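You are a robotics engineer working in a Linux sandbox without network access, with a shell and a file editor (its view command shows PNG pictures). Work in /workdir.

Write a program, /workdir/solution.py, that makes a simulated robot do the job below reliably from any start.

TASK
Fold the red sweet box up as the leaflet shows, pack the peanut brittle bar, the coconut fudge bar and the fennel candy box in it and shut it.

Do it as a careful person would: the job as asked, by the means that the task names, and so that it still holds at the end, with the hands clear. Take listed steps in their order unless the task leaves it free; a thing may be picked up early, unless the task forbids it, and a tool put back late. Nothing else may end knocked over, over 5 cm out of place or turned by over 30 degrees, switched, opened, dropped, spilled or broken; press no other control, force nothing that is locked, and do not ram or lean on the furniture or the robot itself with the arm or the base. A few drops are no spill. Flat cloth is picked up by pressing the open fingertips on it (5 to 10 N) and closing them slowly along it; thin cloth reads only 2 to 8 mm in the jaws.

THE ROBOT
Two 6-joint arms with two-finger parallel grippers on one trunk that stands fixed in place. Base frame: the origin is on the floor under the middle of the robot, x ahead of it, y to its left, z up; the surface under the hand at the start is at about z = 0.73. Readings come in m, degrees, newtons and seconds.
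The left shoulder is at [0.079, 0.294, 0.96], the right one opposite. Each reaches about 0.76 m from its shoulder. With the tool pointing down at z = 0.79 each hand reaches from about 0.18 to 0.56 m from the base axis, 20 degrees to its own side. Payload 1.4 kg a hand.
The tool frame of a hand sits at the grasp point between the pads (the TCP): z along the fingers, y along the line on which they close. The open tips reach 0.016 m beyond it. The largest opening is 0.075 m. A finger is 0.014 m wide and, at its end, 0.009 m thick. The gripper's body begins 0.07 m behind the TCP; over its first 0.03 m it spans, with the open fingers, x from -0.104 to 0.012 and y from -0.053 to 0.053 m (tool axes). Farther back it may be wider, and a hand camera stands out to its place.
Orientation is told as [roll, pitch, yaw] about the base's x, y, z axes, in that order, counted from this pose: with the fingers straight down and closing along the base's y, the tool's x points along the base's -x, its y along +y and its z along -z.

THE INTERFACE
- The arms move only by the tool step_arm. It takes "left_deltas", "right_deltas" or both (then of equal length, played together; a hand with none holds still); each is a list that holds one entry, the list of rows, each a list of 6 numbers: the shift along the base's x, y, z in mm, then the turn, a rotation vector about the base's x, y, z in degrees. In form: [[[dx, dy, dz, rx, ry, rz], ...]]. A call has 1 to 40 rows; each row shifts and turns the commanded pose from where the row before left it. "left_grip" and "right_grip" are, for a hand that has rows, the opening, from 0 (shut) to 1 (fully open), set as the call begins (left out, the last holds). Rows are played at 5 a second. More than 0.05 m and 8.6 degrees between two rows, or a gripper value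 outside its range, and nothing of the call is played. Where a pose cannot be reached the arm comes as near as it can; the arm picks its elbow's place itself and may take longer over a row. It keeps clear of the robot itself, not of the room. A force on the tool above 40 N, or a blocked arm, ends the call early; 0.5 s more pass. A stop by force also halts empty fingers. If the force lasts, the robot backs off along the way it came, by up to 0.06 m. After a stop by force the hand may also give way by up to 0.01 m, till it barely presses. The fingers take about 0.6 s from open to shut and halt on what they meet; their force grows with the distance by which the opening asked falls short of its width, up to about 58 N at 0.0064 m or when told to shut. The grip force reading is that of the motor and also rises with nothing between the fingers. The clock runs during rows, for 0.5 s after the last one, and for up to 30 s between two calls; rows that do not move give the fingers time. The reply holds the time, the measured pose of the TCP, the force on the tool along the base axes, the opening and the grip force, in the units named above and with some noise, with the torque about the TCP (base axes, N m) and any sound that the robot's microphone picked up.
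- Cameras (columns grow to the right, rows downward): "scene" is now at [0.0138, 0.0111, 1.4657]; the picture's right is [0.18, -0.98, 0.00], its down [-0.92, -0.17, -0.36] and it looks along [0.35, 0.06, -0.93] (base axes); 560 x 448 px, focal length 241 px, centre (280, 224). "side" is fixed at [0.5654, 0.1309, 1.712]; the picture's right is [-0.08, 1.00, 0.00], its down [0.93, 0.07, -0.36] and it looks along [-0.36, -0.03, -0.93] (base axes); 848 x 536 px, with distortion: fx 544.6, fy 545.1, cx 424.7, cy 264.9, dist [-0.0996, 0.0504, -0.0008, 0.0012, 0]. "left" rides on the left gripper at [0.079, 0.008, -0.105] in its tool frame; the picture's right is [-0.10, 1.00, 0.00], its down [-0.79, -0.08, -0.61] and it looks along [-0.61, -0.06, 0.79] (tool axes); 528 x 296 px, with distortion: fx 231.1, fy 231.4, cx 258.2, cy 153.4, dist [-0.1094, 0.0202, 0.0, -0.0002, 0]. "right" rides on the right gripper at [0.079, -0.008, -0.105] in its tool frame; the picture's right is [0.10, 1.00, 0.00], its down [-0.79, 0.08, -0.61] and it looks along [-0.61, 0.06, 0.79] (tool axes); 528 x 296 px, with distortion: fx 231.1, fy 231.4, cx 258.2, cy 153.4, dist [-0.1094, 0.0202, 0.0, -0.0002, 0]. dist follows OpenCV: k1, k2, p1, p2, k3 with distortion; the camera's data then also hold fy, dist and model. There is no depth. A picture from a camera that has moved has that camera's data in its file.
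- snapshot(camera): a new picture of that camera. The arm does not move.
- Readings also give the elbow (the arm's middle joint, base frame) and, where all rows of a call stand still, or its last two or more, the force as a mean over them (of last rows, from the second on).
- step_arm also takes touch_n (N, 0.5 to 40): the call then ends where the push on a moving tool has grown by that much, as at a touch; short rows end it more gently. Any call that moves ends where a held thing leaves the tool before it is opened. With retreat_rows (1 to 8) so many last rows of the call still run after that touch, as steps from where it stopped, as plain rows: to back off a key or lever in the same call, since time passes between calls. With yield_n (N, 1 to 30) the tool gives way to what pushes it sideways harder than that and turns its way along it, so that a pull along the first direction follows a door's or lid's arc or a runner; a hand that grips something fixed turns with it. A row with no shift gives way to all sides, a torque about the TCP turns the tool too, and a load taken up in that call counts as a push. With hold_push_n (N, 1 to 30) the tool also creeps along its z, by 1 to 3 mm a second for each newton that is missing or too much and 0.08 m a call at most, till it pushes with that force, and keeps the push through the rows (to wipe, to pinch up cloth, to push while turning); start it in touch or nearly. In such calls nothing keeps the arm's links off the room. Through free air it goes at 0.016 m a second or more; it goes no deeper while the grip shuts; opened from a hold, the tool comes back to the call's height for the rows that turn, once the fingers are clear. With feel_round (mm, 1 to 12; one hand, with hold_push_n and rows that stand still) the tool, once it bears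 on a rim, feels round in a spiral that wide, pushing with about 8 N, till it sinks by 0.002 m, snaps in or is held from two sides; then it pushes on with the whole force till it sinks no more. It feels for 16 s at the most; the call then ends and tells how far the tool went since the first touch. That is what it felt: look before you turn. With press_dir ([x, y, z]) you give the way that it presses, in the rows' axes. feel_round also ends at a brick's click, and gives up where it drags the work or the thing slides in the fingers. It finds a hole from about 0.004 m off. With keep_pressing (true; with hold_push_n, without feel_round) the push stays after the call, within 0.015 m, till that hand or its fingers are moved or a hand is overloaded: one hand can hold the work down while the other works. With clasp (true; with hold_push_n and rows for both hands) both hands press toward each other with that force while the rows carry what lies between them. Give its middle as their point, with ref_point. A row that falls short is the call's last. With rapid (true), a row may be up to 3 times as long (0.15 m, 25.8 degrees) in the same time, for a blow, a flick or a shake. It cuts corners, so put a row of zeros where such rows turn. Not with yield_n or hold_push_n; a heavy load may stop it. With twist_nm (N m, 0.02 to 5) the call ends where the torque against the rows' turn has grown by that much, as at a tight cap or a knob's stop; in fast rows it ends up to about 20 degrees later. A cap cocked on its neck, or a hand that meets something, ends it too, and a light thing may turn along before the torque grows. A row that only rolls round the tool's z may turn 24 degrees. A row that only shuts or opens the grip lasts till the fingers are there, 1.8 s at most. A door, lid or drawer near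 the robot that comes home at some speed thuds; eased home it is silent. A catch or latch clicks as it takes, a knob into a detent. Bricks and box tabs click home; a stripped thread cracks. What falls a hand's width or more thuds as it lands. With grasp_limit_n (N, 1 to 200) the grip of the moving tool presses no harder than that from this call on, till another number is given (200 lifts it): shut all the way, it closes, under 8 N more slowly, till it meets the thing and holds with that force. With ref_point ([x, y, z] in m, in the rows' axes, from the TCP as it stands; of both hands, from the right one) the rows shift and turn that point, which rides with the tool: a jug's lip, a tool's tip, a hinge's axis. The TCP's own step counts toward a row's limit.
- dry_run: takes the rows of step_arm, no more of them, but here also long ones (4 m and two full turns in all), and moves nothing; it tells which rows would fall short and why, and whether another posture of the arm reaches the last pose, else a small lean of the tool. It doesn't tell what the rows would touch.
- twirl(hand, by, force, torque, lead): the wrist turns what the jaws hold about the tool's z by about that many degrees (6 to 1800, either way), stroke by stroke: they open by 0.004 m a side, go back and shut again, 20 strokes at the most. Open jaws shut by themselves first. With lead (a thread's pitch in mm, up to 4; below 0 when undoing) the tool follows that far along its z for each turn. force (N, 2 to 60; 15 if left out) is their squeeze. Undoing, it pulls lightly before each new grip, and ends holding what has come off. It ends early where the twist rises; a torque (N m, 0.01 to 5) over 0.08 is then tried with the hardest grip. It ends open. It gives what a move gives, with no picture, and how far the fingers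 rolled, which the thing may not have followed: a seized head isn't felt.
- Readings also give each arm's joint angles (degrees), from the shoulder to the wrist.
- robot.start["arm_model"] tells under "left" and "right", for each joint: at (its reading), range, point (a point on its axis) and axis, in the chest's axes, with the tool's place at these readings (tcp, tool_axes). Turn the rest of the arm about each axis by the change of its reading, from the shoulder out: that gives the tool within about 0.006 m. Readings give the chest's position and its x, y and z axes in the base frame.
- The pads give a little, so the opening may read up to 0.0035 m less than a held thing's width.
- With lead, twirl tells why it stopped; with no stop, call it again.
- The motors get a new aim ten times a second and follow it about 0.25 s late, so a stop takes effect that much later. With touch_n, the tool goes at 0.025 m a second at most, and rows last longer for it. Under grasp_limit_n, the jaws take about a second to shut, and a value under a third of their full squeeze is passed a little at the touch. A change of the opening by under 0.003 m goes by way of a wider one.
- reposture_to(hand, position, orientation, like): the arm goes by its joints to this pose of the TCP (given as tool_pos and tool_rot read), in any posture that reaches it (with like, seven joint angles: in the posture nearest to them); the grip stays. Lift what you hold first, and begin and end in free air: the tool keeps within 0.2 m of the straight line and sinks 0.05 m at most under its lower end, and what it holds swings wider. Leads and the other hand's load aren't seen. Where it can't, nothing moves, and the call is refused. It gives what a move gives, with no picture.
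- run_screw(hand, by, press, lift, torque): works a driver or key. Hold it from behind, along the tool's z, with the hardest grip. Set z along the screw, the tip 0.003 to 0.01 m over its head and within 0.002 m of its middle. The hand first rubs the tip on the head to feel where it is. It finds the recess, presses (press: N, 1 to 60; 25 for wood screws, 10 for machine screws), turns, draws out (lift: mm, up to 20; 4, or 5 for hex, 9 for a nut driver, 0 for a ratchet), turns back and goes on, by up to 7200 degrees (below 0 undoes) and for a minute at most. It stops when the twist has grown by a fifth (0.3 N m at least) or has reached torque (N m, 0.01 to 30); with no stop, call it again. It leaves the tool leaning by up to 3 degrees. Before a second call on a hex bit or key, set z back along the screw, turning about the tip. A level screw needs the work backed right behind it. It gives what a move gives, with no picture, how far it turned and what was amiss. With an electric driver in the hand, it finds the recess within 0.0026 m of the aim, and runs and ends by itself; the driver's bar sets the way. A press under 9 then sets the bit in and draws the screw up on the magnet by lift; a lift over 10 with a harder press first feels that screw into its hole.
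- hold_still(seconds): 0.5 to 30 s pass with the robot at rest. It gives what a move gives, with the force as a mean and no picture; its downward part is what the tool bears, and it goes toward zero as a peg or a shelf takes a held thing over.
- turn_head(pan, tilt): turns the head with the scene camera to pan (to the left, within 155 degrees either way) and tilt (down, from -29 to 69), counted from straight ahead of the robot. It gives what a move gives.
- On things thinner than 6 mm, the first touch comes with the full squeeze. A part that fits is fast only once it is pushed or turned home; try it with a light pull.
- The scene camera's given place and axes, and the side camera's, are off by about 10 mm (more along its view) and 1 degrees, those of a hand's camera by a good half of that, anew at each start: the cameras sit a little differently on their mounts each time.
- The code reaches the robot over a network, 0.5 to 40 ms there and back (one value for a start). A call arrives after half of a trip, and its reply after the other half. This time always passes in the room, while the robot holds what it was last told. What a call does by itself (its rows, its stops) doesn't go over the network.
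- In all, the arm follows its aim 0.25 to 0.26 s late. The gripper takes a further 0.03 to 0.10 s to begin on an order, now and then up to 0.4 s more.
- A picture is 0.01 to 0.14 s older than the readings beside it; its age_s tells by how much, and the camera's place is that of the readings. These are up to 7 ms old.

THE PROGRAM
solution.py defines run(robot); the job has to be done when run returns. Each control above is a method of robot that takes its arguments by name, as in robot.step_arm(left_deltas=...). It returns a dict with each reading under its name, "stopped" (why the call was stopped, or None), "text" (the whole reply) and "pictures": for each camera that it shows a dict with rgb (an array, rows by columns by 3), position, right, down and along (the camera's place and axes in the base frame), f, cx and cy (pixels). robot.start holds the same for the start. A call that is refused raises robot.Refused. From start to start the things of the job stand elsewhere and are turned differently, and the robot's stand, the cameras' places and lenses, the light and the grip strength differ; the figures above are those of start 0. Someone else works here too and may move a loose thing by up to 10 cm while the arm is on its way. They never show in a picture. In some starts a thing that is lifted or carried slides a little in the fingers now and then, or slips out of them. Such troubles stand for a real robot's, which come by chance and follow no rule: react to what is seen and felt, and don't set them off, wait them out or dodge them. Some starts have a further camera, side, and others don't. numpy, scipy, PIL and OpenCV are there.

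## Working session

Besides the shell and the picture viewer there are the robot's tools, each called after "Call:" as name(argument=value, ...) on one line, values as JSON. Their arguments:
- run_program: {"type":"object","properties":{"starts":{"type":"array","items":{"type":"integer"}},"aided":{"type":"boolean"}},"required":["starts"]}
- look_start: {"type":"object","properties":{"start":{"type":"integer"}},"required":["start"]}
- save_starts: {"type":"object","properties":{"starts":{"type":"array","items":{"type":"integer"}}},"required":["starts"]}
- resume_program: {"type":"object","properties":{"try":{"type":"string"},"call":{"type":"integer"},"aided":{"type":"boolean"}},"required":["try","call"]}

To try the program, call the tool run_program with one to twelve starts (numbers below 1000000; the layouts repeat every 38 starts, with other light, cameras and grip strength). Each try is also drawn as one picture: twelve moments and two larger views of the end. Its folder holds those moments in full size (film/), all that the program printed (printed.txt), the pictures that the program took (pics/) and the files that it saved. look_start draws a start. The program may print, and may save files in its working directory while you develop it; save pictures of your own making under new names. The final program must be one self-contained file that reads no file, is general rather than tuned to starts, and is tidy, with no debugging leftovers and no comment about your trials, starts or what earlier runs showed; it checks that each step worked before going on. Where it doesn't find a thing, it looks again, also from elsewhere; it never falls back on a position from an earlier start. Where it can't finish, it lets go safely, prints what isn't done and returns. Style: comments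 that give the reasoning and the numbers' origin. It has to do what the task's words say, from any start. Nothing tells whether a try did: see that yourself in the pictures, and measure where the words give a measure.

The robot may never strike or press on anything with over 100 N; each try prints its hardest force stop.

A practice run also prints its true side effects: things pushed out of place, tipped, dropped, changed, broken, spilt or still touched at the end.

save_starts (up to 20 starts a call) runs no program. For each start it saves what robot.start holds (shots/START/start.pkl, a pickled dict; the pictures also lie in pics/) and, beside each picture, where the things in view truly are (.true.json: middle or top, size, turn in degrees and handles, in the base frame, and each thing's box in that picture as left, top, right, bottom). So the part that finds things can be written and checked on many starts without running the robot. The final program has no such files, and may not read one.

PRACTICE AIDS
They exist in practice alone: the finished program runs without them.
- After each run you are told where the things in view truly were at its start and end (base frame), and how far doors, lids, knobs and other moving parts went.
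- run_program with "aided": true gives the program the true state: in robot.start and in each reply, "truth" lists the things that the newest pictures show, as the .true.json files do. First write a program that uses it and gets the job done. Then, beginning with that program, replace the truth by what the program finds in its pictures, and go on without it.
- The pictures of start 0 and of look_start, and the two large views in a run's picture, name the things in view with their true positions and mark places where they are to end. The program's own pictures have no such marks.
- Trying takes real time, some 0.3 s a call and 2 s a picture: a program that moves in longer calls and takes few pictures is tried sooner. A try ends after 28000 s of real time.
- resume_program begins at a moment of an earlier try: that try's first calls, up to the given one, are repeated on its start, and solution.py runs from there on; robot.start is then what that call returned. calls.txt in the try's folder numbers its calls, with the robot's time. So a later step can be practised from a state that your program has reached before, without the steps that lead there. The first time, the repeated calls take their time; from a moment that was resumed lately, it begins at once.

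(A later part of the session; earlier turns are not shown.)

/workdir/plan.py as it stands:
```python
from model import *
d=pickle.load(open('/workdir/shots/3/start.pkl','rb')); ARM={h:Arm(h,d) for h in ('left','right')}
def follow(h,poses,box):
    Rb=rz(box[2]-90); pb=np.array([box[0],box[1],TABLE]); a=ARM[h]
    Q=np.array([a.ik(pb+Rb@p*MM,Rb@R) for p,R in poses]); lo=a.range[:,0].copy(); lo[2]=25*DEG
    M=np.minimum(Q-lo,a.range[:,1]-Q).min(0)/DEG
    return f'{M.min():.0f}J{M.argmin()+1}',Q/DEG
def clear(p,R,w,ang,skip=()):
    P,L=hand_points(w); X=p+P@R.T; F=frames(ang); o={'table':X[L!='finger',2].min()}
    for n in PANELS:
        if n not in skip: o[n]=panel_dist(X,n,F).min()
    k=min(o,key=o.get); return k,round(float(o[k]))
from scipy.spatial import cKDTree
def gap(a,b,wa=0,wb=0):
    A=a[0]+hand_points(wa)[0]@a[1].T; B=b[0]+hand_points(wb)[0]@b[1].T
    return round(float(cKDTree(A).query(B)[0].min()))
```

```bash
cd /workdir; ls; cat solution.py
```

```text
__pycache__
core.py
dp.py
e1_walls.py
feas.py
geo.py
lib0.py
model.py
mont.py
pics
plan.py
runs
shots
solution.py
start0
survey.py
t1.py
t10.py
t11.py
t12.py
t13.py
t14.py
t15.py
t16.py
t17.py
t18.py
t19.py
t2.py
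t20.py
t21.py
t22.py
t23.py
t3.py
t4.py
t5.py
t6.py
t7.py
t8.py
t9.py
v
vis0.py
import sys; sys.path.insert(0,'/workdir')
from model import *
@guard
def run(robot):
    b=resume(robot,60,126)
    topfold(b,1); b.save()
    roll(b,1); b.save(); b.snap('side')
```

```bash
cd /workdir; wc -l core.py model.py plan.py feas.py dp.py; cat core.py
```

```text
  152 core.py
  340 model.py
   16 plan.py
   29 feas.py
   26 dp.py
  563 total
import numpy as np, cv2, pickle, time, os
from scipy.spatial.transform import Rotation as Rot
np.set_printoptions(precision=2,suppress=True,linewidth=190)
DEG=np.pi/180; MM=1e-3
DOWN=np.diag([-1.,1,-1])
def rot(v): return cv2.Rodrigues(np.asarray(v,float))[0]
def rotvec(R): return Rot.from_matrix(R).as_rotvec()
def rx(a): return rot([a*DEG,0,0])
def ry(a): return rot([0,a*DEG,0])
def rz(a): return rot([0,0,a*DEG])
def cross(a,b): return a[...,[1,2,0]]*b[...,[2,0,1]]-a[...,[2,0,1]]*b[...,[1,2,0]]
def from_rpy(r): return rz(r[2])@ry(r[1])@rx(r[0])@DOWN
FRICTION=np.array([.27,.85,.6,.5,.42,.45])*DEG
SAG=np.array([.03,-.1,.35,-.2,0,.03])*DEG
FLEX=np.array([0,.05,.01,.48,.86,.71])*DEG
GIVE=np.array([.0,.07,.06,.07,.11,.1])
STIFF=np.array([72,65,80,12,12.5,12.5])
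class Arm:
    def __init__(s,side,start):
        m=start['arm_model'][side]; k=[0,1,3,4,5,6]; chest=np.array([0,0,start['chest position'][2]])
        s.side=side; s.at=np.array(m['at'])[k]*DEG; s.range=np.array(m['range'])[k]*DEG
        s.pt=np.array(m['point'])[k]+chest; s.ax=np.array(m['axis'])[k]; s.ax/=np.linalg.norm(s.ax,axis=1)[:,None]
        s.tcp=np.array(m['tcp'])+chest; U,_,V=np.linalg.svd(np.array(m['tool_axes']).T); s.R=U@V
        s.push=(np.zeros(3),np.zeros(3)); s.cal=np.zeros(18); s.qc=None; s.read(start); s.qc=s.q.copy(); s.cmd=s.nominal; s.aim=s.pose()
    def fk(s,q):
        R=np.eye(3);t=np.zeros(3);A=np.zeros((6,3));P=np.zeros((6,3))
        for i in range(6):
            A[i]=R@s.ax[i];P[i]=R@s.pt[i]+t; r=rot(s.ax[i]*(q[i]-s.at[i]))
            t=t+R@(s.pt[i]-r@s.pt[i]);R=R@r
        return R@s.tcp+t,R@s.R,A,P
    def gravity(s,q):
        p,R,A,P=s.fk(q); m=np.array([0,1.4,1.,.5,.4,.6]); c=np.array([P[0],(P[1]+P[2])/2,(P[2]+P[3])/2,(P[3]+P[4])/2,P[5],p-R[:,2]*.1])
        M=np.cumsum(m[::-1])[::-1]; C=np.cumsum((m[:,None]*c)[::-1],0)[::-1]
        return -9.81*cross(A,C-M[:,None]*P)[:,2]
    def true(s,q,lag=0,cal=None):
        c=s.cal if cal is None else cal
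        give=GIVE*lag; give[0]=.2*DEG*np.tanh((lag*np.ones(6))[0]/.003)+.06*(lag*np.ones(6))[0]
        p,R,A,P=s.fk(q+c[:6]+FLEX*s.gravity(q)+give); B=rot(c[9:12]); R=B@R
        return P[0]+B@(p-P[0])+c[6:9]+R@c[12:15],R@rot(c[15:18]),A,P
    def solve(s,model,p,R,q,n=25):
        for _ in range(n):
            p1,R1,A,P=model(q); e=np.r_[p-p1,.2*cv2.Rodrigues(R@R1.T)[0].ravel()]
            if np.abs(e).max()<3e-5: break
            J=np.r_[cross(A,p1-P).T,.2*A.T]; d=J.T@np.linalg.solve(J@J.T+1e-5*np.eye(6),e)
            q=np.clip(q+d*min(1,.4/max(1e-9,np.abs(d).max())),s.range[:,0],s.range[:,1])
        return q,np.linalg.norm(e)
    def ik(s,p,R):
        sg=1 if s.side=='right' else -1; x,y,z=R.T; w=p-.044*x-.1663*z-(.06,-.3*sg,.96); b=np.arctan2(w[1],w[0]); r=np.array([np.cos(b),np.sin(b),0]); l=np.array([-r[1],r[0],0])
        th=np.arctan2(z@r,z[2])%(2*np.pi); e1=np.cos(th)*r-(0,0,np.sin(th)); u=np.array([np.hypot(w[0],w[1])-.02-.074*np.sin(th),w[2]-.074*np.cos(th)])
        a,f=.264,np.hypot(.06,.245); c=(u@u-a*a-f*f)/(2*a*f); e=np.arccos(np.clip(c,-1,1))
        q2=np.arctan2(u[0],u[1])-np.arctan2(f*np.sin(e),a+f*np.cos(e)); q3=e+np.arctan2(.06,.245)
        return np.array([sg*b,q2,q3 if c<1 else -1,th-q2-q3,np.arccos(np.clip(sg*(z@l),-1,1)),sg*np.arctan2(-e1@y,e1@x)])
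    def margin(s,q):
        lo=s.range[:,0].copy(); lo[2]=25*DEG
        return np.minimum(q-lo,s.range[:,1]-q).min()/DEG
    def joints(s,p,R):
        q,e=s.solve(s.true,p,R,np.clip(s.ik(p,R),s.range[:,0]+.1,s.range[:,1]-.1))
        if e>.002: print('   joints',s.side,np.round(e*1000,1),np.round(q/DEG))
        return q
    def swing(s,p,R):
        q0=s.joints(*s.aim); q1=s.joints(p,R); n=int(np.abs(q1-q0).max()/DEG/5)+1
        return [s.true(q0+(q1-q0)*t)[:2] for t in np.arange(1,n+1)/n]
    def read(s,r):
        h=s.side; s.nominal=np.array(r[h+'_tool_pos']),from_rpy(r[h+'_tool_rot'])
        q=np.array(r[h+'_joint angles'])[[0,1,3,4,5,6]]*DEG; p,R,A,P=s.fk(q); J=cross(A,p-P).T
        s.q=q+J.T@np.linalg.solve(J@J.T+.04*np.eye(3),s.nominal[0]-p)
        s.force=np.array(r[h+'_force']); s.width=r[h+'_gripper_width']; s.squeeze=r[h+'_finger_force']
    def pose(s): return s.true(s.q,s.q-s.qc)[:2]
    def plan(s,way,step,turn,contact,push=None):
        """way: list of true TCP poses; push=(force, tool point) is reached at the end. Returns rows."""
        p,R=s.aim; poses=[]
        for p1,R1 in way:
            w=rotvec(R1@R.T); n=max(1,int(np.ceil(max(np.linalg.norm(p1-p)/step,np.linalg.norm(w)/DEG/turn)-1e-6)))
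            poses+=[(p+(p1-p)*t,rot(w*t)@R) for t in np.arange(1,n+1)/n]; p,R=p1,R1
        s.aim=(p,R); rows=[]; old=s.push; new=old if push is None else push; s.push=new
        n=int(np.linalg.norm(new[0]-old[0])/4); poses+=[poses[-1]]*(n-len(poses))
        contact=contact or old[0].any()
        q0=s.qd if contact else s.q
        lead=s.lead if contact else s.qc-s.q+SAG
        for i,(p,R) in enumerate(poses):
            t=(i+1)/len(poses); _,_,A,P=s.fk(q0)
            load=sum(k*cross(A,p+R@pt-P)@F for k,(F,pt) in ((1-t,old),(t,new)))/STIFF
            q,e=s.solve(lambda q:s.true(q,-lead-load),p,R,q0)
            if e>.002: print('   ik',s.side,np.round(e*1000,1),np.round(q/DEG))
            if e>.02: raise Stop
            lead=np.clip(lead+4*(q-q0),-FRICTION,FRICTION)
            q0=q; s.qc=np.clip(q+lead+load-SAG,s.range[:,0]+.01,s.range[:,1]-.01); pc,Rc=s.fk(s.qc)[:2]
            row=np.r_[(pc-s.cmd[0])/MM,rotvec(Rc@s.cmd[1].T)/DEG]; n=int(max(np.linalg.norm(row[:3])/49,np.linalg.norm(row[3:])/8.5))+1
            rows+=[row/n]*n; s.cmd=(pc,Rc)
        s.qd,s.lead=q0,lead
        return rows
class Stop(Exception): pass
class Bot:
    lenient=False
    def __init__(s,robot,resume=None):
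        s.r=robot
        if resume: s.__dict__.update(pickle.load(open(resume,'rb'))); return
        s.n=0; s.truth={}; s.arm={h:Arm(h,robot.start) for h in ('left','right')}; s.take(robot.start)
    def take(s,r):
        for t in r.get('truth',[]) or []: s.truth[t['name'].replace('red sweet box ','')]=t
        if 'clock' in r: s.clock=r['clock']
    def save(s):
        pickle.dump({k:v for k,v in s.__dict__.items() if k!='r'},open(f'state{s.n}.pkl','wb')); print('checkpoint',s.n)
    def go(s,left=None,right=None,step=.03,turn=7,wait=0,contact=False,push=None,**kw):
        rows={h:s.arm[h].plan(w if isinstance(w,list) else [w],step,turn,contact,push) for h,w in (('left',left),('right',right)) if w is not None}
        n=max(len(v) for v in rows.values())+wait
        for h in rows: rows[h]+=[np.zeros(6)]*(n-len(rows[h]))
        for i in range(0,n,40):
            r=s.r.step_arm(**{h+'_deltas':[np.array(v[i:i+40]).tolist()] for h,v in rows.items()},**kw); s.n+=1; s.take(r)
            for a in s.arm.values(): a.read(r)
            odd={k:v for k,v in r.items() if not any(k.endswith(e) for e in ('stopped','text','clock','_pos','_rot','_force','mean force','_torque','_width','angles','_elbow','z of','chest position','chest axes','tilt','truth','pictures','so far'))}
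            if odd and not r['stopped']: print('NOTE',s.n,odd)
            if r['stopped']: print('STOPPED',s.n,r['stopped'])
            for h in rows:
                a=s.arm[h]; e=np.linalg.norm(rotvec(a.cmd[1]@a.nominal[1].T))/DEG
                if i+40>=n and e>7 and not a.push[0].any(): print('   OFF',s.n,h,np.round((a.cmd[0]-a.nominal[0])/MM),round(e,1),np.round((a.qc-a.q)/DEG,1))
            if r['stopped'] or any('reach' in k for k in odd):
                for h in rows: a=s.arm[h]; a.cmd=a.nominal; a.qc=a.q.copy(); a.qd=a.q.copy(); a.aim=a.pose(); a.push=(np.zeros(3),np.zeros(3)); a.lead=np.zeros(6)
                if not s.lenient: s.keep(); raise Stop
                break
        s.keep(); return r
    def keep(s):
        os.makedirs('st',exist_ok=True); pickle.dump({k:v for k,v in s.__dict__.items() if k!='r'},open(f'st/{s.n}.pkl','wb'))
    def fix(s,*hs,tol=.0012,n=3):
        for _ in range(n):
            w={h:s.arm[h].aim for h in hs if np.linalg.norm(s.arm[h].pose()[0]-s.arm[h].aim[0])>tol}
            if not w: break
            s.go(**w)
    def snap(s,*cams):
        for c in cams:
            r=s.r.snapshot(camera=c); s.n+=1; s.take(r); p=r['pictures'][c]
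            pickle.dump(dict(cam=c,n=s.n,pic=p,truth=dict(s.truth),arm=s.arm),open(f'shot{s.n:03d}_{c}.pkl','wb')); cv2.imwrite(f'p{s.n:03d}_{c}.png',p['rgb'][...,::-1])
        return p
    def hold(s,t):
        r=s.r.hold_still(seconds=t); s.n+=1; s.take(r)
        for a in s.arm.values(): a.read(r)
        s.keep()
    def box(s):
        t=s.truth['red sweet box']; c=np.array([*t['centre'][:2],.73]); y=t['yaw']
        L,Rr=s.truth.get('left outer wall'),s.truth.get('right outer wall')
        if L and Rr and 'pivot' in L:
            d=np.array(Rr['centre'])-L['centre']; y2=np.arctan2(d[1],d[0])/DEG
            if abs((y2-y+180)%360-180)<1: y=y2
        return c,rz(y)
    def box0(s):
        t=s.truth['red sweet box']; return np.array([*t['centre'][:2],.73]),rz(t['yaw'])
    def show(s,h,tag='',pt=(0,0,0)):
        a=s.arm[h]; p,R=a.pose(); pb,Rb=s.box(); pt=np.array(pt)*MM
        print(s.n,tag,h[0],'at',np.round(Rb.T@(p+R@pt-pb)/MM,1),'err',np.round(Rb.T@(p-a.aim[0])/MM,1),np.round(Rb.T@rotvec(R@a.aim[1].T)/DEG,1),'F',np.round(Rb.T@a.force),'w',round(a.width*1000,1),s.angs())
    def angs(s):
        t=s.truth['red sweet box']
        return ' '.join(f"{''.join(w[0] for w in k.split())}={t['now']:.1f}" for k,t in sorted(s.truth.items()) if 'now' in t and abs(t['now'])>0.5)+f" box {t['centre']} {t['yaw']} {t['tilt']}"
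```

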